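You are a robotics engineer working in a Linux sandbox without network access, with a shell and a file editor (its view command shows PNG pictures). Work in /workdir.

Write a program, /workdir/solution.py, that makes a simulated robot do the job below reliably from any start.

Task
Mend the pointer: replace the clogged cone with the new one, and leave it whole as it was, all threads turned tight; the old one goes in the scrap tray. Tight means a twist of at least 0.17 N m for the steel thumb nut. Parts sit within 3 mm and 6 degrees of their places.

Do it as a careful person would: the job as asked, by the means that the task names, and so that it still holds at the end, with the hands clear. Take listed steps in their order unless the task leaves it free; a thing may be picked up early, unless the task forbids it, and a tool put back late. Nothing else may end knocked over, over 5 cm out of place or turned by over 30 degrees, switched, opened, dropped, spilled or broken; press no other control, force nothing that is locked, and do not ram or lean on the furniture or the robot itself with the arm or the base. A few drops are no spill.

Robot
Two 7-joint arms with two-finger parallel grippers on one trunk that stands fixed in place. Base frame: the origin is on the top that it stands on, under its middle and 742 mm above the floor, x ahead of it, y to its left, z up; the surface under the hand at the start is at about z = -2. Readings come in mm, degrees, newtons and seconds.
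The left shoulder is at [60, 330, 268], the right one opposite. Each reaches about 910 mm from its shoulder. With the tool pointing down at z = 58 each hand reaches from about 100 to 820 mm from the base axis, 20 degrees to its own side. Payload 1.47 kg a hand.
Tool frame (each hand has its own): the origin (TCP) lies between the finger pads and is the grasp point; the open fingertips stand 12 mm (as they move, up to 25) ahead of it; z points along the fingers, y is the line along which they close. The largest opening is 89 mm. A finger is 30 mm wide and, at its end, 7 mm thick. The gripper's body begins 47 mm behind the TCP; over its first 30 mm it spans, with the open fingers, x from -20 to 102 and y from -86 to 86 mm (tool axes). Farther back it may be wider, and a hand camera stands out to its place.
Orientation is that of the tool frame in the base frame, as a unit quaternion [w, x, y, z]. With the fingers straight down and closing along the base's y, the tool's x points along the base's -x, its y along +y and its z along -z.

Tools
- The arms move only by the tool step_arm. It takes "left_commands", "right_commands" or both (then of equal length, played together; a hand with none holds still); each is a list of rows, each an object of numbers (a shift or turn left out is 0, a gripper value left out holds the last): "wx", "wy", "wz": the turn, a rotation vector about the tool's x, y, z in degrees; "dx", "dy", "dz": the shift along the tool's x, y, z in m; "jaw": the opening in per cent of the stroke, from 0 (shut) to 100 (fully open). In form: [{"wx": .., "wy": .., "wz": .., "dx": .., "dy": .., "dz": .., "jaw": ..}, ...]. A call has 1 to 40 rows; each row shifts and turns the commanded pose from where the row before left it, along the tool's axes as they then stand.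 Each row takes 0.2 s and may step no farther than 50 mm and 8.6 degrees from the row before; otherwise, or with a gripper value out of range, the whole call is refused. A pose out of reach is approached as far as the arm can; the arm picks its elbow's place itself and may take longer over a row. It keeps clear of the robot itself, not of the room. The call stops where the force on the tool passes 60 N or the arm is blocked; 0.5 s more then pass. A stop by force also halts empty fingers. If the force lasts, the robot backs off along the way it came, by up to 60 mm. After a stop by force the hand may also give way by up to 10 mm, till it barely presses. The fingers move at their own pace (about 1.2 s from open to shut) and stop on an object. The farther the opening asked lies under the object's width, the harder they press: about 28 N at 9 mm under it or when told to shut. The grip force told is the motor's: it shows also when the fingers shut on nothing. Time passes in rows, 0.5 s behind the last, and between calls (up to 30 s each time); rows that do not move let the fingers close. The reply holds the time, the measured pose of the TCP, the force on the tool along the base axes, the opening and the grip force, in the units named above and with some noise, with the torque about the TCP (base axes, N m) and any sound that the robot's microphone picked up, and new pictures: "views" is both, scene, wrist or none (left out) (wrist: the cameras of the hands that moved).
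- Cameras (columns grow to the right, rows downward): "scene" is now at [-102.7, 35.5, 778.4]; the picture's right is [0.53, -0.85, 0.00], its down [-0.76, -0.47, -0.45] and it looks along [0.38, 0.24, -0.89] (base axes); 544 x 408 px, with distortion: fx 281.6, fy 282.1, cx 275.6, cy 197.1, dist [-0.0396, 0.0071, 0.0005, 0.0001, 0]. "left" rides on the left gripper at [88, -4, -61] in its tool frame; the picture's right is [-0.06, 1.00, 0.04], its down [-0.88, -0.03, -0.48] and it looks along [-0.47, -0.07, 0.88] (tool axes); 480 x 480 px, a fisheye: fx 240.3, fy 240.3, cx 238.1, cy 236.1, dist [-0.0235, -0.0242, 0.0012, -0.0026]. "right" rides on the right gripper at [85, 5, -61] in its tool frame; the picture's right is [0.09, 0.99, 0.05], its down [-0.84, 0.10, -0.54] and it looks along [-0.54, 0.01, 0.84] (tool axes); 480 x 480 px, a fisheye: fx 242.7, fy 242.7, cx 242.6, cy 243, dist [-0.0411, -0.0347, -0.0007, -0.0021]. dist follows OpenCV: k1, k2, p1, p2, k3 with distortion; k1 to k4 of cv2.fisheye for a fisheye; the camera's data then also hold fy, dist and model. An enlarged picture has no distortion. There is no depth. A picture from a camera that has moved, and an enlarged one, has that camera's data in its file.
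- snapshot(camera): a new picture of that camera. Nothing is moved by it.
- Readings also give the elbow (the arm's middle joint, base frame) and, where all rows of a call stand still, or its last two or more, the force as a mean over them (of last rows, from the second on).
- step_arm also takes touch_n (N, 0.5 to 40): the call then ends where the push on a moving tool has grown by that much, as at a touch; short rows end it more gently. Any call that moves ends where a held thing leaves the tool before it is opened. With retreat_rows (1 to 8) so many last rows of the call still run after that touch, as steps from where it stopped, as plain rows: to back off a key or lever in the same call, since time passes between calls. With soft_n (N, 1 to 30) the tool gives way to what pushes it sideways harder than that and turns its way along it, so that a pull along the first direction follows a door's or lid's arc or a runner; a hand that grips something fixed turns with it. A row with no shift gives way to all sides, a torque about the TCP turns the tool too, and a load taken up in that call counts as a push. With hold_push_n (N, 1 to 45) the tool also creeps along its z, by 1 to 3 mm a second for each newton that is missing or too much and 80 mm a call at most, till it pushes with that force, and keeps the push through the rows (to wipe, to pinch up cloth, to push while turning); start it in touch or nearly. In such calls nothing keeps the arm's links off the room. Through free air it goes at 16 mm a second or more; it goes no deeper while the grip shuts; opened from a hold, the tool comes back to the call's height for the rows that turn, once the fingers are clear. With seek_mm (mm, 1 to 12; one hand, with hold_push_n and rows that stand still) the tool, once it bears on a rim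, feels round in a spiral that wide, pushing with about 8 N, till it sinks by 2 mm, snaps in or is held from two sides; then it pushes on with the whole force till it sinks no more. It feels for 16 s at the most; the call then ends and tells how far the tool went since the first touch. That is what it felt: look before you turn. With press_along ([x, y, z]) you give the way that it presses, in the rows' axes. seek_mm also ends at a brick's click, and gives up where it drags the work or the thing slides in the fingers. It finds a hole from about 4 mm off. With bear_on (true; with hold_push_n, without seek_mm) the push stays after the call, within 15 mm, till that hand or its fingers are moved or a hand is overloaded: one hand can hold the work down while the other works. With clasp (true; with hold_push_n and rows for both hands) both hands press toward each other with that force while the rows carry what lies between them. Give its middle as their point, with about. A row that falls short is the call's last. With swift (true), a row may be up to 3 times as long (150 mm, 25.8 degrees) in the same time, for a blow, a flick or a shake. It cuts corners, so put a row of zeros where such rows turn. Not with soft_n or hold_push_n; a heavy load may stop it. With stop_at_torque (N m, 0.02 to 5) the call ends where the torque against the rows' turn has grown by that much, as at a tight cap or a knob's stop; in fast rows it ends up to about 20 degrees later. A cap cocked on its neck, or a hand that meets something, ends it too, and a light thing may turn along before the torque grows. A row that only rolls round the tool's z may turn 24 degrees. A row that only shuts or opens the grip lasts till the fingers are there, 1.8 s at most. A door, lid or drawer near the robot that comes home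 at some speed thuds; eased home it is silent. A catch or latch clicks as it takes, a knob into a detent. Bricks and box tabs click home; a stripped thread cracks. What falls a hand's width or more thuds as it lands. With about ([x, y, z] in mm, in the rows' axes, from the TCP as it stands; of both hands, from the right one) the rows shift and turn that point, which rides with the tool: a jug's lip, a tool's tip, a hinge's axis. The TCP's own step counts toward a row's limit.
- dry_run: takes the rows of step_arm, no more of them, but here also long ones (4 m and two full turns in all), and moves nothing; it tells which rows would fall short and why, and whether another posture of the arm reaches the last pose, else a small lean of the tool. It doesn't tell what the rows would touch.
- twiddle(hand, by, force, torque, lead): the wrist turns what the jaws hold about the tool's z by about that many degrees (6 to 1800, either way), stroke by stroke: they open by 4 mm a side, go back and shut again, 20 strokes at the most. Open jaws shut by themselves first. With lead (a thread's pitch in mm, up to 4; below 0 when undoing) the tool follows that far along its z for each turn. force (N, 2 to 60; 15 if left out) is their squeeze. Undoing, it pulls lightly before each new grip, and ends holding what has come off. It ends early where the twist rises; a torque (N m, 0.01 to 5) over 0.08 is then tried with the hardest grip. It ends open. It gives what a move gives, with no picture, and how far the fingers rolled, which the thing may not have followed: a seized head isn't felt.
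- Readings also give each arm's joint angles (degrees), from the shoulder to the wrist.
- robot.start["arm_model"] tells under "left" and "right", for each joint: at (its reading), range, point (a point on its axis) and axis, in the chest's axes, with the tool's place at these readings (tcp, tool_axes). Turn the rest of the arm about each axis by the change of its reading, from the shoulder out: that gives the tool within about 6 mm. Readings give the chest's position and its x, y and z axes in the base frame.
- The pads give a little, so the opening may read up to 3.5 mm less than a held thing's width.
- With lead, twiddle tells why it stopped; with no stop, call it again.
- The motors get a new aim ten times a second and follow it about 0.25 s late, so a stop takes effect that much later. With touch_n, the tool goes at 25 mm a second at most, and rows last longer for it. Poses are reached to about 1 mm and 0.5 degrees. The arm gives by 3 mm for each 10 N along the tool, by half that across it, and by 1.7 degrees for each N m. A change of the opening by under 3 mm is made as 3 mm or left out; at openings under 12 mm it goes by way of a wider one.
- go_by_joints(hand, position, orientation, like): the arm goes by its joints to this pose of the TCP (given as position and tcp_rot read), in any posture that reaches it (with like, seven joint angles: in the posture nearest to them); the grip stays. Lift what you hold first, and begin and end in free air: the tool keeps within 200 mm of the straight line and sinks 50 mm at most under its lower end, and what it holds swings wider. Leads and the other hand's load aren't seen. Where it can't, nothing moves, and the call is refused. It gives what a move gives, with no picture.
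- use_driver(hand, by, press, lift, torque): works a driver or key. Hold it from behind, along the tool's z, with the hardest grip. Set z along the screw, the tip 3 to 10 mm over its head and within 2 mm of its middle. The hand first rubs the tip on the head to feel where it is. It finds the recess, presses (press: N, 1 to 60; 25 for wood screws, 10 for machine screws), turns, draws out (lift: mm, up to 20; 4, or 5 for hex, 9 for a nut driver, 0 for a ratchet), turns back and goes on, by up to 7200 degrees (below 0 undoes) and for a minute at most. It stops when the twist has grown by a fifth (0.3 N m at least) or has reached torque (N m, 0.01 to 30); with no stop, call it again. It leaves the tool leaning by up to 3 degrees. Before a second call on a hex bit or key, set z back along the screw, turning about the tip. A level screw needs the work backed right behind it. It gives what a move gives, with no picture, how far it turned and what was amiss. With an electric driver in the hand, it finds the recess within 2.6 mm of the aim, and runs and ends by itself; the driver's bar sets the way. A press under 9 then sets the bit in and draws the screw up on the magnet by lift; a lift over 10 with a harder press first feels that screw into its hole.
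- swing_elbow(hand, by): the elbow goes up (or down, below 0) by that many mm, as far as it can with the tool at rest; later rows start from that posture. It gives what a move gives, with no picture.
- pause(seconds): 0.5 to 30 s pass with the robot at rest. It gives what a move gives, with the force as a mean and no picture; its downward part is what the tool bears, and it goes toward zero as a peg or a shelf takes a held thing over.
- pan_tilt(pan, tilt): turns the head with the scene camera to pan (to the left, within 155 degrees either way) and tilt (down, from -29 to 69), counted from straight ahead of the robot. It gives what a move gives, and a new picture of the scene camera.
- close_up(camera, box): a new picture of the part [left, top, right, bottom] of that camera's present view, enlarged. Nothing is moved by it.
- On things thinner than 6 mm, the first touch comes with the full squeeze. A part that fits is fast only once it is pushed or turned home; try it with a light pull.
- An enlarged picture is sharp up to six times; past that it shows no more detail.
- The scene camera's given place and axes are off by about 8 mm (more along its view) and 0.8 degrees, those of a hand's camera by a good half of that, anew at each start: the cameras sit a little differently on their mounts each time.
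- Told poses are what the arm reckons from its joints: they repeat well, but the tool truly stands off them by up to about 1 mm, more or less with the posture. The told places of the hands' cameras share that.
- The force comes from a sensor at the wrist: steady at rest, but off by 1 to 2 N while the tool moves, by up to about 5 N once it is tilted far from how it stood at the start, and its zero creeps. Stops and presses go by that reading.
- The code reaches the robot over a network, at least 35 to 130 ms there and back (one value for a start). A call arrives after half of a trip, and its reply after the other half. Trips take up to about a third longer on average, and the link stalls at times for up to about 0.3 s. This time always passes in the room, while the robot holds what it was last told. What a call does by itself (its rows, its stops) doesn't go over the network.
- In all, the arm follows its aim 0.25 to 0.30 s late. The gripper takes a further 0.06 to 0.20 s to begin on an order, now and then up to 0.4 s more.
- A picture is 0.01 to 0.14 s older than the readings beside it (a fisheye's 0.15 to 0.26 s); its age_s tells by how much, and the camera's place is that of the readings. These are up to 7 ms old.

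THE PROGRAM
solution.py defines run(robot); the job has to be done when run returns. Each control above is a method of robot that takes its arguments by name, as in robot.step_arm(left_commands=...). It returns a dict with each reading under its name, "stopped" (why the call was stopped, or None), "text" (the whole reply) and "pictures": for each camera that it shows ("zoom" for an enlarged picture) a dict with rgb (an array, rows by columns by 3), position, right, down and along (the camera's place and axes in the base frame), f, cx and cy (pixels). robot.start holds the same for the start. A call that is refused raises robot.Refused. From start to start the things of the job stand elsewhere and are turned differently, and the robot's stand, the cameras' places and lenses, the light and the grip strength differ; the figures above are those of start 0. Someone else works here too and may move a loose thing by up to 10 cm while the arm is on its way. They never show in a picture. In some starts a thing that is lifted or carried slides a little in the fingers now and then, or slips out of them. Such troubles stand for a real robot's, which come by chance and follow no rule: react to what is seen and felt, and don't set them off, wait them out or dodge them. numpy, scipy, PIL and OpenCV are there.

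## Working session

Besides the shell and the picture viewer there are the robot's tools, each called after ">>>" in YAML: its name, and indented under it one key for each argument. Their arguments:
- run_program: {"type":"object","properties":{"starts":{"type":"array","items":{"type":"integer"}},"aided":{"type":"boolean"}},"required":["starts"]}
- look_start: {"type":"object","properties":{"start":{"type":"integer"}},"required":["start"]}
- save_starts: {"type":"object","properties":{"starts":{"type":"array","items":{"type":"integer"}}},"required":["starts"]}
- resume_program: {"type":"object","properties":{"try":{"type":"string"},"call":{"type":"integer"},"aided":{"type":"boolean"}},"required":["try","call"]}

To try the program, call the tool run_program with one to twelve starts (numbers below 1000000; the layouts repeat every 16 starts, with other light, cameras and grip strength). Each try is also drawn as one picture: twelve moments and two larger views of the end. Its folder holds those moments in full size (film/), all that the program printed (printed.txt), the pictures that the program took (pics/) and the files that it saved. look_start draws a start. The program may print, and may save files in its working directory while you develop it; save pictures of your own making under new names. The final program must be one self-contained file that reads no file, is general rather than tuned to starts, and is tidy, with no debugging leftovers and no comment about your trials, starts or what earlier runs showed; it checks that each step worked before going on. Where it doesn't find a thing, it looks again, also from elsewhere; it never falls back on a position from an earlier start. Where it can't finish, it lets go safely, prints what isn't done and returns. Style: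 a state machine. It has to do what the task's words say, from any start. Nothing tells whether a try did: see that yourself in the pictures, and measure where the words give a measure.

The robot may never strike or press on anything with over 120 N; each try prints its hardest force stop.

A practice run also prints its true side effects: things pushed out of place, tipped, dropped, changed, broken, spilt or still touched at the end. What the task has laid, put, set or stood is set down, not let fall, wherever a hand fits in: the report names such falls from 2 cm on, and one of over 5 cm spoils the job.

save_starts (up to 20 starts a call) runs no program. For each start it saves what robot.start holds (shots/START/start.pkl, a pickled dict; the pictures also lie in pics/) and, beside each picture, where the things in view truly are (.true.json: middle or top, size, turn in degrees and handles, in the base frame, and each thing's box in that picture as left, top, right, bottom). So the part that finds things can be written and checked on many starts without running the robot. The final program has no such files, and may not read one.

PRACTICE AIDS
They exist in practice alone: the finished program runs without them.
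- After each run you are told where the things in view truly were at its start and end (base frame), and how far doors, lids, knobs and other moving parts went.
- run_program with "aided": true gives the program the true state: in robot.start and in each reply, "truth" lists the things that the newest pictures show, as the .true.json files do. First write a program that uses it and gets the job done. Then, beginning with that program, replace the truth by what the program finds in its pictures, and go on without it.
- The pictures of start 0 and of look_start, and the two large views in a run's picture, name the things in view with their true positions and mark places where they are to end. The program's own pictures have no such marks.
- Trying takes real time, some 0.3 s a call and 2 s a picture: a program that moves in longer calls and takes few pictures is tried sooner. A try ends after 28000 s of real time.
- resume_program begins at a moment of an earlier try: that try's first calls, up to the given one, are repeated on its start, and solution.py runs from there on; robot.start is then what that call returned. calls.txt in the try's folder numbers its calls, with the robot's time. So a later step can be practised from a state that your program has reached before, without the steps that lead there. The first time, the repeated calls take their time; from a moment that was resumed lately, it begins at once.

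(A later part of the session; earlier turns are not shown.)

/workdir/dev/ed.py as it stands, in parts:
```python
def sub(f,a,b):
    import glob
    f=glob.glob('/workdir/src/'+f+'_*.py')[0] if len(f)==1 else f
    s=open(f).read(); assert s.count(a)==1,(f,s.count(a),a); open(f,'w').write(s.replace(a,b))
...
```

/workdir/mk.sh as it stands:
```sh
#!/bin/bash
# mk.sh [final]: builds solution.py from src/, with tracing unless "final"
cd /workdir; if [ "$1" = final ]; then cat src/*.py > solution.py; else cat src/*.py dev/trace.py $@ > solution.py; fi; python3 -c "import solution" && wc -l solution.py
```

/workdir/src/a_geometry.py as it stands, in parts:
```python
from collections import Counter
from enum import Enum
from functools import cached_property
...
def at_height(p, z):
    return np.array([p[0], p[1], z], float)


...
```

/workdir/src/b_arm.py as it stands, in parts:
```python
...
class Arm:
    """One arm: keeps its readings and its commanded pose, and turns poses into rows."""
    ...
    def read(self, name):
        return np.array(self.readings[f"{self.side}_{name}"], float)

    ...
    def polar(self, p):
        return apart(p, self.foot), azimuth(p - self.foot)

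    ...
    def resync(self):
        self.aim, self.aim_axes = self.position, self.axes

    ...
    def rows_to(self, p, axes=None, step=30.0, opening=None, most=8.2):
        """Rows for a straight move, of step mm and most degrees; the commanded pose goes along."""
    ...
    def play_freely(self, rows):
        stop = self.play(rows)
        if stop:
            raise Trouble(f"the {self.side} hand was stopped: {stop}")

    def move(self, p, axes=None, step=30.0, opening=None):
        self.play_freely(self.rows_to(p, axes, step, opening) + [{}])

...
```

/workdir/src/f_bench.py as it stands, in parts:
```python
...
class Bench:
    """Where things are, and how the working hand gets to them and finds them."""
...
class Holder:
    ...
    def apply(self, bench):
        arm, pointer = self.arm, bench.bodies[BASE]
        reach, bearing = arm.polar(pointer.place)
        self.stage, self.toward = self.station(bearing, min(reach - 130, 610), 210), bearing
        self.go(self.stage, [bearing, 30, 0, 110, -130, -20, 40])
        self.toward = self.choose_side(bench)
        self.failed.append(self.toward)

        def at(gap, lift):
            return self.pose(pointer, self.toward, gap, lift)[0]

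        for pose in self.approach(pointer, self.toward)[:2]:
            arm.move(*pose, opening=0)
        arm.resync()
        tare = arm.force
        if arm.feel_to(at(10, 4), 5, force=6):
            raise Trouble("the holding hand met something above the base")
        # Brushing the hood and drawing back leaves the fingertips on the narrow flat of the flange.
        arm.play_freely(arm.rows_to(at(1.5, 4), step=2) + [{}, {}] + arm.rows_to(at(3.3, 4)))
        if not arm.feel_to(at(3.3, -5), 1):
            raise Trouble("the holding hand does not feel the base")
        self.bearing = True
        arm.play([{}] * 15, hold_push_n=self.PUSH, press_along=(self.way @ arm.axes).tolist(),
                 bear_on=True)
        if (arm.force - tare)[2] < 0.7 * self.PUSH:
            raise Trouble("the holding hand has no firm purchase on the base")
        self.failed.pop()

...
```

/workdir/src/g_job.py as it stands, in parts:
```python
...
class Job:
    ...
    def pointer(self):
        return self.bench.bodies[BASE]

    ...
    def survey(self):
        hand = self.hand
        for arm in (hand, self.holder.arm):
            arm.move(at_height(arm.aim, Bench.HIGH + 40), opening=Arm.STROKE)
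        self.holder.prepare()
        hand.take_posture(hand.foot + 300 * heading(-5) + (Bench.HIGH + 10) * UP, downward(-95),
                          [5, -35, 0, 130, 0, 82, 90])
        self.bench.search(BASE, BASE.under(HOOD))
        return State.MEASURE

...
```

```bash
cd /workdir && cat src/c_vision.py src/d_shapes.py src/e_table.py
```

```text
# ---------------------------------------------------------------- pictures

class View:
    """A picture with its camera; tool is the pose of the hand that carries the camera."""

    def __init__(self, picture, tool=None):
        self.picture, self.tool = picture, tool
        self.told_eye = np.array(picture["position"], float)
        self.told_axes = np.stack([picture[k] for k in ("right", "down", "along")], 1)
        self.correct(np.zeros(6))
        self.tones = np.log(cv2.GaussianBlur(np.float32(picture["rgb"]), (0, 0), 0.8) + 25)
        self.clear = np.zeros(self.tones.shape[:2], np.uint8)
        self.clear[3:-3, 3:-3] = 1
        if picture.get("model") == "fisheye":
            rows, columns = np.indices(self.clear.shape)
            rim = 0.47 * min(self.clear.shape)
            self.clear[np.hypot(columns - picture["cx"], rows - picture["cy"]) > rim] = 0
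        self.fields = {}

    def correct(self, mount):
        """Applies the error of the camera's mount: a shift and a turn in the tool's axes."""
        axes = np.eye(3) if self.tool is None else self.tool[1]
        self.eye = self.told_eye + axes @ mount[:3]
        self.axes = turned(axes @ mount[3:]) @ self.told_axes

    def project(self, points):
        x, y, z = np.moveaxis((points - self.eye) @ self.axes, -1, 0)
        picture = self.picture
        k = picture.get("dist")
        if picture.get("model") == "fisheye":
            r = np.hypot(x, y) + 1e-9
            angle = np.minimum(np.arctan2(r, z), 1.3)
            gain = angle * np.polyval([k[3], k[2], k[1], k[0], 1], angle ** 2) / r
        else:
            gain = 1 / np.maximum(z, 1)
            if k is not None:
                gain = gain * np.polyval([k[1], k[0], 1], np.minimum((x * x + y * y) * gain ** 2, 3))
        return np.stack([picture["f"] * x * gain + picture["cx"],
                         picture.get("fy", picture["f"]) * y * gain + picture["cy"]], -1) - 0.5

    def pixels_per_mm(self, point):
        return self.picture["f"] / np.linalg.norm(point - self.eye)

    def hide(self, corners):
        """Marks what lies behind a convex body as unseen."""
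        outline = cv2.convexHull(np.int32(np.clip(self.project(corners), -2e4, 2e4)))
        cv2.fillConvexPoly(self.clear, outline, 0)

    def pick(self, image, pixels):
        """The image's values at the nearest pixels; the border stands for all outside."""
        height, width = self.clear.shape
        columns = np.clip(pixels[..., 0] + 0.5, 0, width - 1).astype(int)
        rows = np.clip(pixels[..., 1] + 0.5, 0, height - 1).astype(int)
        return image[rows, columns]

    def sees(self, points):
        return self.pick(self.clear, self.project(points)) > 0

    @cached_property
    def blue(self):
        """Blue against red."""
        return np.log(cv2.GaussianBlur(np.float32(self.picture["rgb"]), (0, 0), 1) + 6) @ [-1, 0, 1]

    @cached_property
    def level(self):
        """The blue that parts the table from grey things."""
        values = self.blue[self.clear > 0]
        level = np.percentile(values, [20, 90]).mean()
        for _ in range(4):
            level = (np.median(values[values < level]) + np.median(values[values >= level])) / 2
        return level

    @cached_property
    def bare(self):
        """The pixels that show the bare table."""
        return ndimage.binary_opening((self.blue > self.level) & (self.clear > 0), iterations=1)

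    def normals(self, points, tangents):
        along = self.project(points + 0.1 * tangents) - self.project(points)
        along /= np.linalg.norm(along, axis=-1, keepdims=True) + 1e-9
        return along[..., ::-1] * [1, -1]

    def field(self, slack):
        """Edge directions as doubled angles, of size near 1 within slack pixels of any edge."""
        slack = max(0.5, round(2 * slack) / 2)
        if slack not in self.fields:
            smooth = cv2.GaussianBlur(self.tones, (0, 0), 0.6 * slack)
            gradient = (cv2.Sobel(smooth, -1, 1, 0) + 1j * cv2.Sobel(smooth, -1, 0, 1)) / 8
            floor = (0.035 / np.hypot(0.6 * slack, 1.2)) ** 2
            self.fields[slack] = (gradient ** 2).sum(2) / ((np.abs(gradient) ** 2).sum(2) + floor)
        return self.fields[slack]

    def agreement(self, points, tangents, shifts, slack_mm):
        """For each shift of an outline: how well it lies on edges (0 to 1), and the share seen."""
        normals = self.normals(points, tangents)
        pixels = self.project(points + shifts[:, None])
        field = self.field(slack_mm * self.pixels_per_mm(points.mean(0)))
        seen = self.pick(self.clear, pixels)
        match = (self.pick(field, pixels) * (normals[:, 0] - 1j * normals[:, 1]) ** 2).real
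        return (match * seen).mean(1), seen.mean(1)

    def edges_near(self, points, tangents, reach):
        """The picture's edges within reach pixels of an outline: pixels, normals, which exist."""
        pixels, normals = self.project(points), self.normals(points, tangents)
        steps = np.arange(-np.ceil(reach) - 1, np.ceil(reach) + 1.1, 0.5)
        line = pixels[:, None] + steps[:, None] * normals[:, None]
        beside = (normals[:, ::-1] * [1, -1])[:, None]
        tones = sum(cv2.remap(self.tones, np.float32(line + k * beside), None, cv2.INTER_CUBIC,
                              borderMode=cv2.BORDER_REPLICATE) for k in (-1.5, 0, 1.5)) / 3
        light = np.exp(tones - tones.mean(1, keepdims=True))
        slope = np.linalg.norm(light[:, 2:] - light[:, :-2], axis=2)
        before, here, after = slope[:, :-2], slope[:, 1:-1], slope[:, 2:]
        peaks = (here >= before) & (here > after) & (here > 0.018)
        merit = peaks * np.sqrt(here) / (1 + (steps[2:-2] / reach) ** 2)
        best = np.arange(len(points)), merit.argmax(1)
        bend = np.minimum(before[best] - 2 * here[best] + after[best], -1e-9)
        offset = steps[2:-2][best[1]] + np.clip((before[best] - after[best]) / bend / 4, -0.3, 0.3)
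        found = (merit[best] > 0) & (self.pick(self.clear, pixels) > 0)
        return pixels + offset[:, None] * normals, normals, found


class Shape:
    """A body of revolution: its profile (radius, height) and the circles that show as edges.

    A part also has the height of its seat in the pointer, that of the fingertips on it, that of a
    crest which stands on its top, and the tilts at which it can lie still.
    """

    def __init__(self, name, profile, creases, seat=0.0, hold=0.0, crest=0.0, rests=(0,)):
        self.name, self.seat, self.hold, self.crest, self.rests = name, seat, hold, crest, rests
        self.profile = np.array(profile, float)
        self.creases = np.array(creases, float).reshape(-1, 2)
        self.radius, self.height = self.profile.max(0)
        self.waist = self.profile[self.profile[:, 0] == self.radius, 1].mean()
        rims = [r * heading(np.arange(0, 360, 20)) + z * UP for r, z in self.profile]
        self.surface = np.vstack([*rims, 0 * UP, self.height * UP])

    def under(self, other, slack=0.0):
        """This body with a part on its seat, or by slack above it."""
        own, seat = self.profile, other.seat + slack
        lift, top = [0, seat], seat + other.height
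        below = (own[:, 1] < seat) | ((own[:, 1] == seat) & (own[:, 0] > other.profile[0, 0]))
        profile = [own[below], other.profile + lift]
        if self.height > top:
            profile += [[(np.interp(top, own[:, 1], own[:, 0]), top)], own[own[:, 1] > top]]
        shown = (self.creases[:, 1] <= seat) | (self.creases[:, 1] > top)
        creases = np.vstack([self.creases[shown], other.creases + lift])
        return Shape(self.name, np.vstack(profile), creases, crest=other.crest)

    def girth(self, z):
        """The radius at a height; 0 above and below the body."""
        return np.interp(z, *self.profile.T[::-1], left=0, right=0)

    def ring(self, margin):
        """Points on the table all round the body."""
        return (self.radius + margin) * heading(np.arange(0, 360, 20))

    def outline(self, eye):
        """Points and tangents of the edges seen from eye, all in the body's own frame."""
        profile = np.vstack([(0, 0), self.profile, (0, self.height)])
        run = np.diff(profile, axis=0)
        far, toward = np.hypot(eye[0], eye[1]) + 1e-6, azimuth(eye)
        # A band of the surface faces the eye where gain * cos(angle from the eye) > bound.
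        gain = run[:, 1] * far
        bound = run[:, 1] * profile[:-1, 0] + run[:, 0] * (eye[2] - profile[:-1, 1])
        angles = np.arange(3.75, 360, 7.5)
        faces = gain[:, None] * np.cos(np.radians(angles)) > bound[:, None]
        circles = {tuple(corner): angles[faces[i] != faces[i + 1]]
                   for i, corner in enumerate(self.profile)}
        circles.update({tuple(crease): angles for crease in self.creases})
        points = [r * heading(toward + a) + z * UP for (r, z), a in circles.items()]
        tangents = [heading(toward + a + 90) for a in circles.values()]
        for i in np.flatnonzero(np.abs(bound) < np.abs(gain)):
            length = np.linalg.norm(run[i])
            count = int(length / 2.5 + 0.5)
            along = profile[i] + (np.arange(count)[:, None] + 0.5) / max(count, 1) * run[i]
            for side in (1, -1):
                out = heading(toward + side * np.degrees(np.arccos(bound[i] / gain[i])))
                points.append(along @ [out, UP])
                tangents.append(np.tile(run[i] @ [out, UP] / length, (count, 1)))
        points, tangents = np.vstack(points), np.vstack(tangents)
        rays = (eye - points) / np.linalg.norm(eye - points, axis=1, keepdims=True)
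        path = points[:, None] + np.arange(0, self.height + self.radius, 1.5)[:, None] * rays[:, None]
        inside = apart(path, 0) < self.girth(path[..., 2]) - 0.15
        seen = ~inside[:, 1:].any(1)
        return points[seen], tangents[seen]


class Rim:
    """The rim of an oblong tray."""

    crest = 0.0

    def __init__(self, name, length, width, height):
        self.name, self.radius, self.height = name, np.hypot(length, width) / 2, height
        corners = np.array([(a * length / 2, b * width / 2, height)
                            for a, b in ((1, 1), (-1, 1), (-1, -1), (1, -1))])
        self.surface = np.vstack([corners, corners - height * UP])
        sides = np.roll(corners, -1, 0) - corners
        shares = np.linspace(0.12, 0.88, 16)
        self.points = np.vstack([corners + share * sides for share in shares])
        self.tangents = np.tile(sides / np.linalg.norm(sides, axis=1)[:, None], (len(shares), 1))

    def girth(self, z):
        return self.radius

    def ring(self, margin):
        return self.points * (1, 1, 0) + margin * np.cross(self.tangents, UP)

    def outline(self, eye):
        return self.points, self.tangents


class Body:
    """A shape at a place (the middle of its foot), with a size factor and axes."""

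    def __init__(self, shape, place, size=1.0, axes=None):
        self.shape, self.place, self.size = shape, np.array(place, float), size
        self.axes = np.eye(3) if axes is None else axes
        self.support = 0.0

    def point(self, local):
        return self.place + self.size * np.asarray(local) @ self.axes.T

    @property
    def middle(self):
        return self.point(UP * self.shape.height / 2)

    @property
    def top(self):
        return self.point(UP * self.shape.height)

    @property
    def tilt(self):
        return np.degrees(np.arccos(np.clip(self.axes[2, 2], -1, 1)))

    @property
    def surface(self):
        return self.point(self.shape.surface)

    @property
    def bottom(self):
        """The point under its middle that is as low as the body reaches."""
        return at_height(self.middle, self.surface[:, 2].min())

    def local_outline(self, view):
        return self.shape.outline((view.eye - self.place) @ self.axes / self.size)

    def outline(self, view):
        points, tangents = self.local_outline(view)
        return self.point(points), tangents @ self.axes.T

    def changed(self, by):
        """A copy changed by a shift (3), a growth (1) and a turn about its middle (3)."""
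        body = Body(self.shape, self.place + by[:3], self.size * (1 + by[3]), self.axes)
        if np.any(by[4:7]):
            middle = body.middle
            body.axes = turned(by[4:7]) @ self.axes
            body.place += middle - body.middle
        return body

    def moved_to(self, place):
        return Body(self.shape, place, self.size, self.axes)

    def lying(self, spot, tilt, toward):
        """A copy that rests on a spot, its top tilted toward an azimuth."""
        body = Body(self.shape, spot, self.size, turned(toward * UP) @ turned((0, tilt, 0)))
        return body.moved_to(2 * spot - body.bottom)

    def carried(self, before, after):
        """Where the body is once the tool has gone from one pose to another."""
        turn = after[1] @ before[1].T
        return Body(self.shape, after[0] + turn @ (self.place - before[0]), self.size,
                    turn @ self.axes)


def freedoms(*sizes):
    """Rows for fit: each of the changes by itself, left out where its size is 0."""
    rows = np.diag(np.r_[sizes, np.zeros(max(7 - len(sizes), 0))])
    return rows[rows.any(1)]


def fit(body, views, freedom, reaches=(2.0, 1.0, 0.5, 0.4), mount=None):
    """Fits a body's outline to the edges in the views; returns the fitted body.

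    The rows of freedom are the changes that are allowed, each as large as it is likely to be:
    seven columns as in Body.changed and, with mount, six more that refine it in place.
    The body's support is the share of its visible outline that lies on edges.
    """
    total = np.zeros(len(freedom))
    for reach in reaches:
        matches = []
        for view in views:
            local, tangents = body.local_outline(view)
            density = view.pixels_per_mm(body.middle)
            pixels, normals, found = view.edges_near(body.point(local), tangents @ body.axes.T,
                                                     max(reach * density, 1.5))
            tolerance = max(0.3 * reach * density, 0.45)
            matches.append((view, local[found], pixels[found], normals[found] / tolerance,
                            max(view.sees(body.point(local)).sum(), 0.4 * len(local))))

        def misses(step):
            change = step @ freedom
            trial, gaps = body.changed(change), []
            for view, local, pixels, normals, _ in matches:
                if mount is not None:
                    view.correct(mount + change[7:])
                gaps.append(((view.project(trial.point(local)) - pixels) * normals).sum(1))
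            return gaps

        gaps = np.concatenate(misses(0 * total))
        slopes = np.stack([(np.concatenate(misses(0.01 * unit)) - gaps) / 0.01
                           for unit in np.eye(len(total))], 1)
        step = 0 * total
        for _ in range(8):
            weighted = slopes.T * 0.25 / (1 + (gaps + slopes @ step) ** 2)
            step = -np.linalg.solve(weighted @ slopes + np.eye(len(total)), weighted @ gaps + total)
        supports = [(np.abs(gap) < 2).sum() / match[-1] for gap, match in zip(misses(step), matches)]
        total += step
        body = body.changed(step @ freedom)
        body.support = np.mean(supports)
        if mount is not None:
            mount += (step @ freedom)[7:]
    return body


def agreement(body, views, places, slack, least_seen=0.6):
    """How well the body's outline lies on the views' edges at each of the places (0 to 1)."""
    totals = np.zeros((2, len(places)))
    tiles = np.round((places - places.mean(0)) / 70)
    for tile in np.unique(tiles, axis=0):
        chosen = (tiles == tile).all(1)
        trial = body.moved_to(places[chosen].mean(0))
        for view in views:
            totals[:, chosen] += view.agreement(*trial.outline(view), places[chosen] - trial.place,
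                                                slack)
    return totals[0] / np.maximum(totals[1], least_seen)


def presence(body, views, places):
    """For each of the places, the share of the body that shows something other than bare table."""
    inner = (body.surface[::5] + body.middle) / 2 - body.place + places[:, None]
    seen, bare = np.sum([[view.pick(layer, view.project(inner)).mean(1)
                          for layer in (view.clear, view.bare)] for view in views], axis=0)
    return (seen - bare) / np.maximum(seen, 1)


# ---------------------------------------------------------------- the things, in mm at size 1

FLANGE, BOSS, SPINDLE = 21.0, 29.0, 87.0
PITCH, THREAD = 1.25, 7.7
BASE = Shape("pointer", [(47.5, 0), (47.9, 2.5), (47.9, 12), (38.4, FLANGE), (24, FLANGE), (24, 27.5),
                         (22.5, BOSS), (3.9, BOSS), (3.9, 85.8), (2.8, SPINDLE)],
             [(22.5, BOSS), (2.8, SPINDLE)])
OLD, NEW = (Shape(name, [(18.3, 0), (18.3, 10.5), (14.45, 30.2)],
                  [(14.45, 30.2), (6.25, 30.2), (4.2, 30.2), (18.3, 0), (4.2, 0)],
                  seat=BOSS, hold=2.5, rests=(0, 101, 180))
            for name in ("clogged cone", "new cone"))
COLLAR = Shape("collar", [(10.9, 0), (11.3, 0.5), (11.3, 14.5), (10.8, 15)],
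               [(10.8, 15), (4.6, 15), (10.9, 0), (4.6, 0)], seat=59.2, hold=2.5, rests=(0, 90))
NUT = Shape("nut", [(7.5, 0), (7.5, 5), (12.5, 5), (12.5, 14), (11.5, 15)],
            [(11.5, 15), (4.2, 15), (12.5, 5), (7.5, 0), (4.2, 0)],
            seat=74.2, hold=4.5, rests=(0, 45, 90, 180))
HOOD = Shape("hood", [(27, 0), (27, 71.5), (26.5, 73.7), (25, 75.4), (23, 76), (12, 76.9)], [(27, 0)],
             seat=FLANGE, hold=48, crest=14, rests=(0, 90))
TUBE, TUBE_OFFSET = Shape("tube", [(6.05, 0), (6.05, 13.4), (5.4, 14)], [(4.2, 14)]), 15.0
TIP = Shape("spindle's tip", [(3.9, 0), (3.9, 8.8), (2.8, 10)], [(2.8, 10)], seat=SPINDLE - 10)
TRAY = Rim("scrap tray", 115, 95, 27)


# ---------------------------------------------------------------- the table

class Table:
    """A map made from wide views: where the table is bare, and where tall things or walls rise."""

    CELL, CORNER, COUNT = 5.0, np.array([-250.0, -450.0]), (230, 300)

    def __init__(self, views, z):
        self.views, self.z = views, z
        grid = self.CORNER + self.CELL * np.moveaxis(np.indices(self.COUNT), 0, -1)
        self.cells = np.dstack([grid, np.full(self.COUNT, z)])
        patches, _ = ndimage.label(np.any([v.pick(v.bare, v.project(self.cells)) for v in views], 0))
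        if not patches.any():
            raise Trouble("the table is not seen")
        bare = patches == np.bincount(patches[patches > 0]).argmax()
        top = np.zeros(self.COUNT, np.uint8)
        cv2.fillConvexPoly(top, cv2.convexHull(cv2.findNonZero(np.uint8(bare))), 1)
        self.room = self.depth(bare)
        self.to_wall = self.depth(top > 0)
        self.to_tall = self.depth(bare | (self.depth(self.room > -75) > 95))

    def depth(self, mask):
        """How deep each cell lies inside the mask; below zero outside it."""
        return self.CELL * (ndimage.distance_transform_edt(mask) - ndimage.distance_transform_edt(~mask))

    def at(self, layer, points):
        index = np.moveaxis((points[..., :2] - self.CORNER) / self.CELL, -1, 0)
        return ndimage.map_coordinates(layer, index.reshape(2, -1), order=1,
                                       mode="nearest").reshape(index.shape[1:])

    def likeness(self, body, places):
        """How much each place looks like the body standing free on the table (0 to 1)."""
        def bare_share(margin):
            ring = body.point(body.shape.ring(margin)) - body.place
            return (self.at(self.room, places[:, None] + ring) > 0).mean(1)

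        alone = np.minimum(bare_share(18) / 0.6, 1) * np.minimum(1.4 - bare_share(-10), 1)
        return alone * agreement(body, self.views, places, 4.0)

    def blueness(self, patches):
        """For each patch of points, the least blueness that a view shows there."""
        return np.min([np.median(view.pick((view.blue - view.level) * view.clear, view.project(patches)),
                                 axis=-1) for view in self.views], axis=0)
```

```bash
cd /workdir && cat dev/ed.py dev/rs.py dev/drop.py dev/c.sh; dev/sm 046; for r in 046_start26 046_start69 046_start19 046_start22; do echo $r; grep -E " r .*(take_posture|go/move)" runs/$r/log.txt | sed -E 's/ +/ /g' | sed -n 4,5p | cut -c1-170; done
```

```text
def sub(f,a,b):
    import glob
    f=glob.glob('/workdir/src/'+f+'_*.py')[0] if len(f)==1 else f
    s=open(f).read(); assert s.count(a)==1,(f,s.count(a),a); open(f,'w').write(s.replace(a,b))
def between(f,a,b,new):
    import glob
    f=glob.glob('/workdir/src/'+f+'_*.py')[0] if len(f)==1 else f
    s=open(f).read(); assert s.count(a)==1,(f,s.count(a),a); i=s.index(a); j=s.index(b,i+len(a)); open(f,'w').write(s[:i]+new+s[j:])
# rs.py RUN CALL [patch files]: builds solution.py to resume that run at that call
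import sys,pickle,zlib,base64,os,pickletools
S,V=pickle.load(open('/workdir/runs/%s/snap.pkl'%sys.argv[1],'rb')); n=int(sys.argv[2])
if n not in S: print(sorted(S)); sys.exit(1)
state,blob=S[n]; ints={a for _,a,_ in pickletools.genops(blob) if isinstance(a,int)}
open('/tmp/resume.py','w').write('_RESUME=%r\n'%base64.b64encode(zlib.compress(pickle.dumps((n,state,blob,{k:v for k,v in V.items() if k in ints})))))
os.system('/workdir/mk.sh /tmp/resume.py '+' '.join(sys.argv[3:])); print(state,os.path.getsize('/workdir/solution.py'))
# injects drops at random rows while an upright part is carried
import random
_play0=Arm.play; _DR={'left':3,'next':None}
def _play(self,rows,**o):
    job=_J['job']; b=job.bench
    if self.side=='left' and b.grip and _DR['left'] and not _DR.get('busy') and b.load.tilt<8 and not job.holder.bearing:
        if _DR['next'] is None: _DR.setdefault('rng',random.Random(str(self.robot.start['pictures']['left']['position'])+SALT)); _DR['next']=_DR['rng'].randrange(3,150)
        k=_DR['next']
        if k<len(rows):
            _DR.update(busy=1,next=None,left=_DR['left']-1)
            _play0(self,rows[:k]+[{}],**o); self.resync(); _log('INJECT drop',b.grip.shape.name,b.load.bottom,'from base %.0f'%apart(b.load.bottom,job.pointer.place))
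            self.play([self.jaw_row(job.gripped+4),{},{}]); self.set_jaws(job.gripped-12); _DR['busy']=0; raise Trouble('dropped')
        _DR['next']-=len(rows)
    return _play0(self,rows,**o)
Arm.play=_play; SALT='a'
c () 
{ 
    grep -vE "HOLD|TRUE|^==" runs/$1/log.txt | grep -m$3 -B$4 -E "$2" | sed -E 's/ +/ /g; s/ T-?0\.[0-9]* / /; s#[a-z_/]*/([a-z_]+/[a-z_]+) #\1 #; s/left hand out of reach, approached as far as the arm can//' | cut -c1-${5:-200};
    echo
}
19 L3 extra recover lift_off recover scrap recover find | pop -19.5 snap 20.3
     == lift_off 122 dropped == recover 133
     == scrap 168 dropped == recover 176
     == scrap 179 dropped == recover 182
22 L6 extra recover park recover recover find fetch set_on | pop -20.2 snap 18.2
     == park 131 dropped == recover 138
     == scrap 159 dropped == recover 166
     == set_on 198 dropped == recover 201
23 L7 extra recover pull_hood recover find park recover park lift_off find park fetch | pop 1.1 snap 0.5
     == park 59 dropped == recover 62
     == lift_off 134 dropped == recover 146
     == park 182 dropped == recover 189
26 L10 extra recover lift_off recover find lift_off find recover find | pop -16.7 snap 35.6
     == lift_off 138 dropped == recover 149
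     == lift_off 157 dropped == recover 168
     == set_on 206 dropped == recover 219
28 L12 extra recover recover recover recover recover recover recover give_up recover | pop snap
     == pull_hood 33 the right hand cannot reach its aim == recover 38
     == recover 38 the right hand cannot reach its aim == recover 42
     == recover 42 the right hand cannot reach its aim == recover 46
     == recover 46 the right hand cannot reach its aim == recover 50
     == recover 50 the right hand cannot reach its aim == recover 54
     == recover 54 the right hand cannot reach its aim == recover 58
     == recover 58 the right hand cannot reach its aim == recover 62
     == recover 62 the right hand cannot reach its aim == give_up 66
     == recover 66 the right hand cannot reach its aim 71 t99 l give_up/let_go/set_jaws [281.2 449.3 148.1] y-71.8 F [-0.1 -0.3 -0.1] T0.01 w87.5 J [-15 -41 -13 164 -10  56  88 299] 
32 L0 extra recover recover find pick_up stand_up recover find recover find pick_up recover find pick_up recover find pick_up recover find pick_up recover find pick_up recover find pick_up recover find pick_up recover find give_up recover | pop -13.4 snap
     == park 115 dropped == recover 118
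     == park 136 dropped == recover 141
     == scrap 190 dropped == recover 193
     == pick_up 214 the clogged cone is no longer under the hand == recover 217
     == pick_up 225 the fingers met something on their way round the clogged cone == recover 229
     == pick_up 237 the fingers met something on their way round the clogged cone == recover 241
     == pick_up 249 the clogged cone is no longer under the hand == recover 252
     == pick_up 260 the clogged cone is no longer under the hand == recover 263
     == pick_up 271 the clogged cone is no longer under the hand == recover 274
     == pick_up 282 the clogged cone is no longer under the hand == recover 285
59 L11 extra recover find recover find recover set_on fetch set_on | pop -6.8 snap 18.6
     == park 129 dropped == recover 132
     == set_on 198 dropped == recover 201
     == set_on 237 dropped == recover 251
69 L5 extra make_room measure recover recover find recover find fetch set_on slide_back | pop -3.4 snap 16.5
     == park 156 dropped == recover 162
     == scrap 180 dropped == recover 186
     == set_on 250 dropped == recover 253
046_start26
40 t63 r pull_hood/hold_base/apply/go/take_posture [214.4 260.3 209.8] y-14.5 F [ 0.4 0.5 -0.6] T0.03 w88.9 J [ 85 20 -16 98 -154 -18 65 -184] 
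64 t97 r pull_hood/withdraw/rest/go/take_posture [ 394.9 -270.8 335. ] y-79.9 F [ 1.1 0.3 -0.8] T-0.02 w0.0 J [ -13 -37 8 136 -154 -39 61 -289] 
046_start69
67 t106 r pull_hood/hold_base/apply/go/take_posture [215.6 232.5 210.1] y-15.5 F [ 0.2 -0.8 1. ] T0.03 w88.9 J [ 89 15 -23 107 -144 -16 54 -207] 
90 t140 r pull_hood/withdraw/rest/go/take_posture [ 395.4 -271.1 334.2] y-80.2 F [ 0. -0.3 0.6] T0.02 w0.0 J [ -15 -37 9 136 -152 -39 59 -285] 
046_start19
37 t56 r pull_hood/hold_base/apply/go/take_posture [250.8 69.3 209.9] y-25.8 F [ 0.4 -0.1 0. ] T0.11 w88.8 J [ 55 -12 -1 140 -134 -10 37 -340] 
62 t92 r pull_hood/withdraw/rest/go/take_posture [ 395. -271. 335.2] y-80.3 F [0.3 0.1 0. ] T0.01 w0.0 J [ -13 -37 8 136 -154 -39 62 -290] 
046_start22
37 t58 r pull_hood/hold_base/apply/go/take_posture [286.4 236.3 209.8] y-21.9 F [-0.4 -1.3 1.3] T-0.03 w88.8 J [ 81 20 -22 99 -146 -18 58 -187] 
63 t95 r pull_hood/withdraw/rest/go/take_posture [ 394.2 -271.1 334.5] y-79.8 F [-0.9 0.9 1.5] T-0.11 w0.0 J [ -13 -37 8 136 -154 -39 61 -289] 
```

```bash
cd /workdir && python3 - <<'E'
exec(open('dev/ed.py').read())
sub('f','''        reach, bearing = arm.polar(pointer.place)
        self.stage,''','''        reach, bearing = arm.polar(pointer.place)
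        bearing = min(bearing, 66)      # any farther round lies the other arm's shoulder
        self.stage,''')
sub('f','''        arm.resync()
        arm.play_freely(arm.rows_to(at_height(arm.aim + 30 * back, max(arm.aim[2], 150)), step=20)
                        + arm.rows_to(*self.stage))
''','''        arm.resync()
        with suppress(OutOfReach):
            arm.play_freely(arm.rows_to(at_height(arm.aim + 30 * back, max(arm.aim[2], 150)), step=20)
                            + arm.rows_to(*self.stage))
''')
sub('a','from enum import','from contextlib import suppress\nfrom enum import')
sub('g','''        for arm in (hand, self.holder.arm):
            arm.move(at_height(arm.aim, Bench.HIGH + 40), opening=Arm.STROKE)
''','''        for arm, opening in ((hand, Arm.STROKE), (self.holder.arm, 0)):
            arm.move(at_height(arm.aim, Bench.HIGH + 40), opening=opening)
''')
E
./mk.sh; dev/l 046_start32 "== scrap 190" 75 150
```

```text
1877 solution.py
== scrap 190
191 t394 l carry/glide [268.2 221.5 107.1] y-126.3 F [-0.3 -0.2 -0.1] T-0.01 w36.5 
 TRUE clogged cone [268.0, 221.0, 94.0] -93.0 0 [79.0, 110.0]
INJECT drop clogged cone [267.65 221.13 79.42] from base 61
192 t396 l carry/glide [268.1 221.5 107.1] y-126.3 F [-0.3 -0.2 0. ] T-0.01 w40.5 
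 TRUE clogged cone [193.0, 149.0, 15.0] -61.0 100 [-13.0, 43.0]
 TRUE scrap tray [244.0, 100.0, 11.0] -144.0 0 [-2.0, 25.0]
193 t397 l glide/set_jaws [268.1 221.5 107.1] y-126.3 F [-0.3 -0.3 0.1] T-0.01 w24.3 
!! TROUBLE dropped
== recover 193
194 t398 l recover [268.1 221.5 107.1] y-126.3 F [-0.2 -0.3 0.1] T0.00 w24.3 
195 t400 l recover/set_jaws [268.1 221.5 107. ] y-126.3 F [-0.4 -0.2 0. ] T-0.01 w46.4 
196 t401 l rise/move [268.3 221.8 152.9] y-126.3 F [ 0. -0.7 -0.3] T-0.01 w46.4 
197 t402 l recover/move [268.5 221.7 152.7] y-126.3 F [-0.2 -0.2 -0.2] T-0.01 w46.4 
== plan 197
== find 197
198 t404 l sweep/glide [264.1 223. 152.5] y-97.7 F [-0.2 -0.4 0. ] T0.00 w70.5 
200 t408 l sweep/glide [264.2 223.1 153. ] y-177.7 F [-0.2 -0.3 -0.1] T-0.01 w70.5 
 examine clogged cone [267.55 221.13 79.42] NO score 0.22 sup 0.14 pres 0.00 red 0 tilt 101 alt 0.21/101
202 t411 l sweep/glide [228.1 81. 334.4] y-146.3 F [-0.2 -0.1 0. ] T-0.01 w70.5 
204 t413 l sweep/glide [297.4 147.2 334.8] y-127.8 F [-0.3 -0.3 -0.2] T0.00 w70.5 
206 t415 l sweep/glide [338.7 217.6 334.8] y-112.0 F [-0.3 -0.5 -0.1] T-0.01 w70.5 
208 t417 l sweep/glide [352.6 392.4 335.4] y-78.1 F [-0.1 -0.2 0.1] T0.00 w70.5 
210 t422 l sweep/glide [196. 144.2 193.9] y-123.7 F [-0.2 -0.2 -0.2] T0.00 w70.5 
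211 t423 l sweep/glide [196.5 144.8 153.2] y-123.6 F [ 0.2 -0.1 -0.1] T-0.01 w70.5 
213 t427 l sweep/glide [196.7 144.6 153.2] y-203.7 F [ 0. -0.4 -0.1] T-0.01 w70.5 
 examine clogged cone [200. 140. -1.58] [191.38 150.61 15.46] toward 106 score 0.98 sup 0.51 pres 1.00 red 0 tilt 101 alt 0.94/101
== plan 214
== pick_up 214
215 t432 l sweep/glide [191.3 152.8 153.2] y-82.9 F [ 0. -0.4 -0.2] T-0.01 w50.4 
216 t434 l pick_up/move [191.2 152.6 101.7] y-82.8 F [ 0. -0.4 0. ] T-0.01 w50.0 
 217 fit look_at clogged cone [196.4 134.86 18.33] d [0.05 0.49 0. ] size 0.997 tilt 101.0 sup 0.53 agree 0.30
!! TROUBLE the clogged cone is no longer under the hand
== recover 217
218 t435 l recover [191.1 152.9 101.7] y-82.8 F [ 0.1 -0.5 -0.1] T-0.01 w50.4 
219 t436 l recover/set_jaws [191.1 152.9 101.6] y-82.8 F [ 0. -0.3 -0.1] T-0.01 w56.4 
220 t438 l rise/move [190.8 153. 153.8] y-82.8 F [ 0. -0.2 -0.1] T-0.03 w56.4 
221 t439 l recover/move [191.2 153. 154.2] y-82.8 F [ 0.1 -0.3 0.1] T-0.01 w56.4 
== plan 221
== find 221
222 t441 l sweep/glide [196.6 144.2 153.8] y-123.8 F [ 0. -0.5 -0.3] T-0.01 w70.5 
224 t444 l sweep/glide [196.3 144.3 154. ] y-203.7 F [-0.1 -0.2 -0.1] T-0.01 w70.5 
 examine clogged cone [191.38 150.61 -1.58] [194.07 149.13 15.46] toward 18 score 0.99 sup 0.48 pres 1.00 red 0 tilt 101 alt 0.99/101
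== plan 225
== pick_up 225
226 t447 l sweep/glide [196.6 149.9 154. ] y-162.3 F [-0.2 -0.2 -0.4] T-0.01 w50.4 
227 t449 l pick_up/move [196.1 149.7 100.8] y-162.6 F [ 0.1 -0.2 0. ] T-0.02 w50.4 
 228 fit look_at clogged cone [178.6 145.49 18.33] d [-0.4 -0.11 0. ] size 0.997 tilt 101.0 sup 0.74 agree 0.77
229 t453 l pick_up/feel_to [196.7 149.2 47.3] y-162.7 F [ 0.2 -0.2 -0.2] T-0.01 w50.4 TOUCH
 TRUE scrap tray [244.0, 101.0, 11.0] -144.0 0 [-2.0, 25.0]
!! TROUBLE the fingers met something on their way round the clogged cone
== recover 229
230 t454 l recover [196.5 150.1 47.5] y-162.7 F [-0.1 -0.4 0.1] T-0.01 w50.4 
231 t455 l recover/set_jaws [196.5 150.1 47.4] y-162.7 F [-0.1 -0.3 -0.2] T-0.01 w56.4 
232 t457 l rise/move [195.9 150.3 154.3] y-162.7 F [ 0. -0.1 -0.3] T-0.01 w56.4 
233 t458 l recover/move [195.9 150.2 154.3] y-162.6 F [-0.2 -0.5 0.1] T-0.01 w56.4 
== plan 233
== find 233
234 t461 l sweep/glide [196.1 144.4 153.4] y-123.8 F [ 0. -0.3 0.1] T-0.01 w70.5 
236 t464 l sweep/glide [196.1 144.6 153.8] y-203.8 F [ 0.1 -0.3 -0.1] T0.00 w70.5 
 examine clogged cone [192.67 150.02 -1.58] [193.87 148.81 15.46] toward 17 score 0.95 sup 0.49 pres 1.00 red 0 tilt 101 alt 0.93/101
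== plan 237
== pick_up 237
238 t469 l sweep/glide [193.6 152. 153.2] y-80.3 F [ 0.1 -0.5 -0.4] T-0.01 w50.4 
239 t471 l pick_up/move [193.1 152.3 102.4] y-80.5 F [-0.1 -0.5 -0.4] T-0.01 w50.4 
 240 fit look_at clogged cone [178.48 144.83 18.33] d [0.72 0.41 0. ] size 0.997 tilt 101.0 sup 0.72 agree 0.69
241 t475 l pick_up/feel_to [193.7 151.8 45.3] y-80.6 F [ 0.3 -0.7 1. ] T-0.02 w50.4 TOUCH
 TRUE scrap tray [245.0, 101.0, 11.0] -144.0 0 [-2.0, 25.0]
!! TROUBLE the fingers met something on their way round the clogged cone
== recover 241
242 t476 l recover [193.7 151.7 45.4] y-80.6 F [ 0.4 -0.5 0.9] T-0.02 w50.4 
243 t478 l recover/set_jaws [193.7 151.8 45.3] y-80.6 F [ 0.2 -0.5 -0.1] T-0.02 w56.4 
244 t480 l rise/move [193.6 153. 153.5] y-80.6 F [ 0. -0.5 -0.2] T-0.02 w56.4 
245 t481 l recover/move [193.6 152.1 153.9] y-80.3 F [-0.1 -0.7 -0.1] T-0.01 w56.4 
== plan 245
```

>>> run_program:
  starts: [28,33,42]
  aided: true

```text
start 28: the program ran to its end; ended at 570 s after 428 calls; force stops 0; side effects: none; picture: runs/047_start28/film.png
truly, at the start (base frame, mm): new cone middle [156.0, 497.0, 8.0], turned -17.0 degrees; pointer hood middle [281.0, 449.0, 60.0], turned -64.0 degrees; scrap tray top [292.0, 314.0, -3.0], turned -100.0 degrees; tone block middle [495.0, 84.0, 3.0], turned 46.0 degrees; tone block middle [416.0, -5.0, 3.0], turned -134.0 degrees; tone block middle [381.0, 147.0, 3.0], turned -85.0 degrees; tone scale frame middle [327.0, -26.0, 0.0], turned -81.0 degrees; tone block middle [482.0, -123.0, 3.0], turned -78.0 degrees; tone block middle [269.0, 200.0, 3.0], turned -90.0 degrees; leaflet middle [531.0, 375.0, 128.0], turned -85.0 degrees; scrap tray middle [292.0, 314.0, 6.0], turned -100.0 degrees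; pointer base middle [281.0, 449.0, 37.0], turned -64.0 degrees; tone block middle [419.0, -279.0, 3.0], turned -46.0 degrees
truly, at the end (base frame, mm): new cone middle [281.0, 453.0, 37.0], turned -96.0 degrees; clamp collar middle [281.0, 452.0, 60.0], turned -114.0 degrees; steel thumb nut middle [281.0, 453.0, 83.0], turned 120.0 degrees; pointer hood middle [305.0, 570.0, 38.0], turned -96.0 degrees; clogged cone middle [294.0, 318.0, 12.0], turned -97.0 degrees; scrap tray top [292.0, 314.0, -3.0], turned -100.0 degrees; pointer base middle [281.0, 453.0, 37.0], turned -64.0 degrees; scrap tray middle [292.0, 314.0, 6.0], turned -100.0 degrees; leaflet middle [531.0, 375.0, 128.0], turned -85.0 degrees; tone block middle [269.0, 200.0, 3.0], turned -90.0 degrees; tone block middle [419.0, -279.0, 3.0], turned -46.0 degrees; tone block middle [325.0, -297.0, 3.0], turned 7.0 degrees; tone block middle [381.0, 147.0, 3.0], turned -85.0 degrees; tone block middle [482.0, -123.0, 3.0], turned -78.0 degrees; tone scale frame middle [327.0, -26.0, 0.0], turned -81.0 degrees; tone block middle [416.0, -5.0, 3.0], turned -134.0 degrees
FETCH: the collar is no longer under the hand
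FETCH: the collar is not seen at its place
TIGHTEN: the holding hand has no way to the base
TIGHTEN: the holding hand has no way to the base
TIGHTEN: the holding hand has no way to the base
TIGHTEN: the holding hand has no way to the base
TIGHTEN: the holding hand has no way to the base
TIGHTEN: the holding hand has no way to the base
TIGHTEN: the holding hand has no way to the base
Not done: the hood on; the nut tight; the hood pressed home; the last look.

start 33: the program ran to its end; ended at 701 s after 412 calls; force stops 0; side effects: none; picture: runs/047_start33/film.png
truly, at the start (base frame, mm): new cone middle [247.0, 512.0, 13.0], turned -169.0 degrees; pointer hood middle [228.0, 343.0, 64.0], turned -87.0 degrees; scrap tray top [299.0, 207.0, 2.0], turned -95.0 degrees; tone block middle [465.0, 31.0, 9.0], turned 47.0 degrees; tone block middle [377.0, 73.0, 9.0], turned -131.0 degrees; tone block middle [485.0, -100.0, 9.0], turned 165.0 degrees; tone block middle [279.0, 76.0, 9.0], turned -58.0 degrees; tone scale frame middle [333.0, -120.0, 5.0], turned -77.0 degrees; scrap tray middle [299.0, 207.0, 12.0], turned -95.0 degrees; tone block middle [474.0, -228.0, 9.0], turned -77.0 degrees; pointer base middle [228.0, 343.0, 41.0], turned -87.0 degrees
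truly, at the end (base frame, mm): new cone middle [229.0, 343.0, 42.0], turned -124.0 degrees; pointer hood middle [228.0, 343.0, 64.0], turned -90.0 degrees; clogged cone middle [301.0, 209.0, 17.0], turned -119.0 degrees; scrap tray top [299.0, 207.0, 2.0], turned -95.0 degrees; scrap tray middle [299.0, 207.0, 12.0], turned -95.0 degrees; pointer base middle [228.0, 343.0, 41.0], turned -87.0 degrees; tone block middle [279.0, 76.0, 9.0], turned -58.0 degrees; tone block middle [377.0, 73.0, 9.0], turned -131.0 degrees; tone block middle [465.0, 31.0, 9.0], turned 47.0 degrees; leaflet middle [463.0, 480.0, 138.0], turned -83.0 degrees; tone block middle [360.0, -316.0, 9.0], turned -4.0 degrees; tone block middle [453.0, -336.0, 9.0], turned -138.0 degrees; tone block middle [474.0, -228.0, 9.0], turned -77.0 degrees; tone scale frame middle [333.0, -120.0, 5.0], turned -77.0 degrees; tone block middle [485.0, -100.0, 9.0], turned 165.0 degrees
The nut is tightened with 0.38 N m.
The pointer is mended, and the clogged cone is in the scrap tray.

start 42: the program ran to its end; ended at 637 s after 360 calls; force stops 0; side effects: none; picture: runs/047_start42/film.png
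truly, at the start (base frame, mm): new cone middle [196.0, 532.0, 12.0], turned 161.0 degrees; pointer hood middle [250.0, 393.0, 63.0], turned -77.0 degrees; scrap tray top [282.0, 211.0, 1.0], turned -93.0 degrees; tone block middle [380.0, 93.0, 7.0], turned -113.0 degrees; tone block middle [447.0, -29.0, 7.0], turned -27.0 degrees; tone block middle [366.0, -74.0, 7.0], turned -170.0 degrees; tone block middle [259.0, 102.0, 7.0], turned -110.0 degrees; tone scale frame middle [278.0, -134.0, 4.0], turned -89.0 degrees; scrap tray middle [282.0, 211.0, 10.0], turned -93.0 degrees; tone block middle [373.0, -233.0, 7.0], turned -110.0 degrees; leaflet middle [528.0, 337.0, 124.0], turned -85.0 degrees; tone block middle [405.0, -302.0, 7.0], turned -94.0 degrees
truly, at the end (base frame, mm): new cone middle [251.0, 394.0, 41.0], turned 115.0 degrees; pointer hood middle [250.0, 394.0, 63.0], turned -74.0 degrees; clogged cone middle [283.0, 213.0, 16.0], turned -124.0 degrees; scrap tray top [282.0, 211.0, 1.0], turned -93.0 degrees; scrap tray middle [282.0, 211.0, 10.0], turned -93.0 degrees; tone block middle [259.0, 102.0, 7.0], turned -110.0 degrees; pointer base middle [250.0, 394.0, 41.0], turned -77.0 degrees; tone block middle [380.0, 93.0, 7.0], turned -113.0 degrees; leaflet middle [528.0, 337.0, 124.0], turned -85.0 degrees; tone block middle [405.0, -302.0, 7.0], turned -94.0 degrees; tone block middle [373.0, -233.0, 7.0], turned -110.0 degrees; tone block middle [447.0, -29.0, 7.0], turned -27.0 degrees; tone block middle [366.0, -74.0, 7.0], turned -170.0 degrees; tone scale frame middle [278.0, -134.0, 4.0], turned -89.0 degrees; tone block middle [201.0, -355.0, 7.0], turned -37.0 degrees
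The nut is tightened with 0.30 N m.
PRESS_HOOD: the hood stands 1.3 mm above its seat
The pointer is mended, and the clogged cone is in the scrap tray.
```

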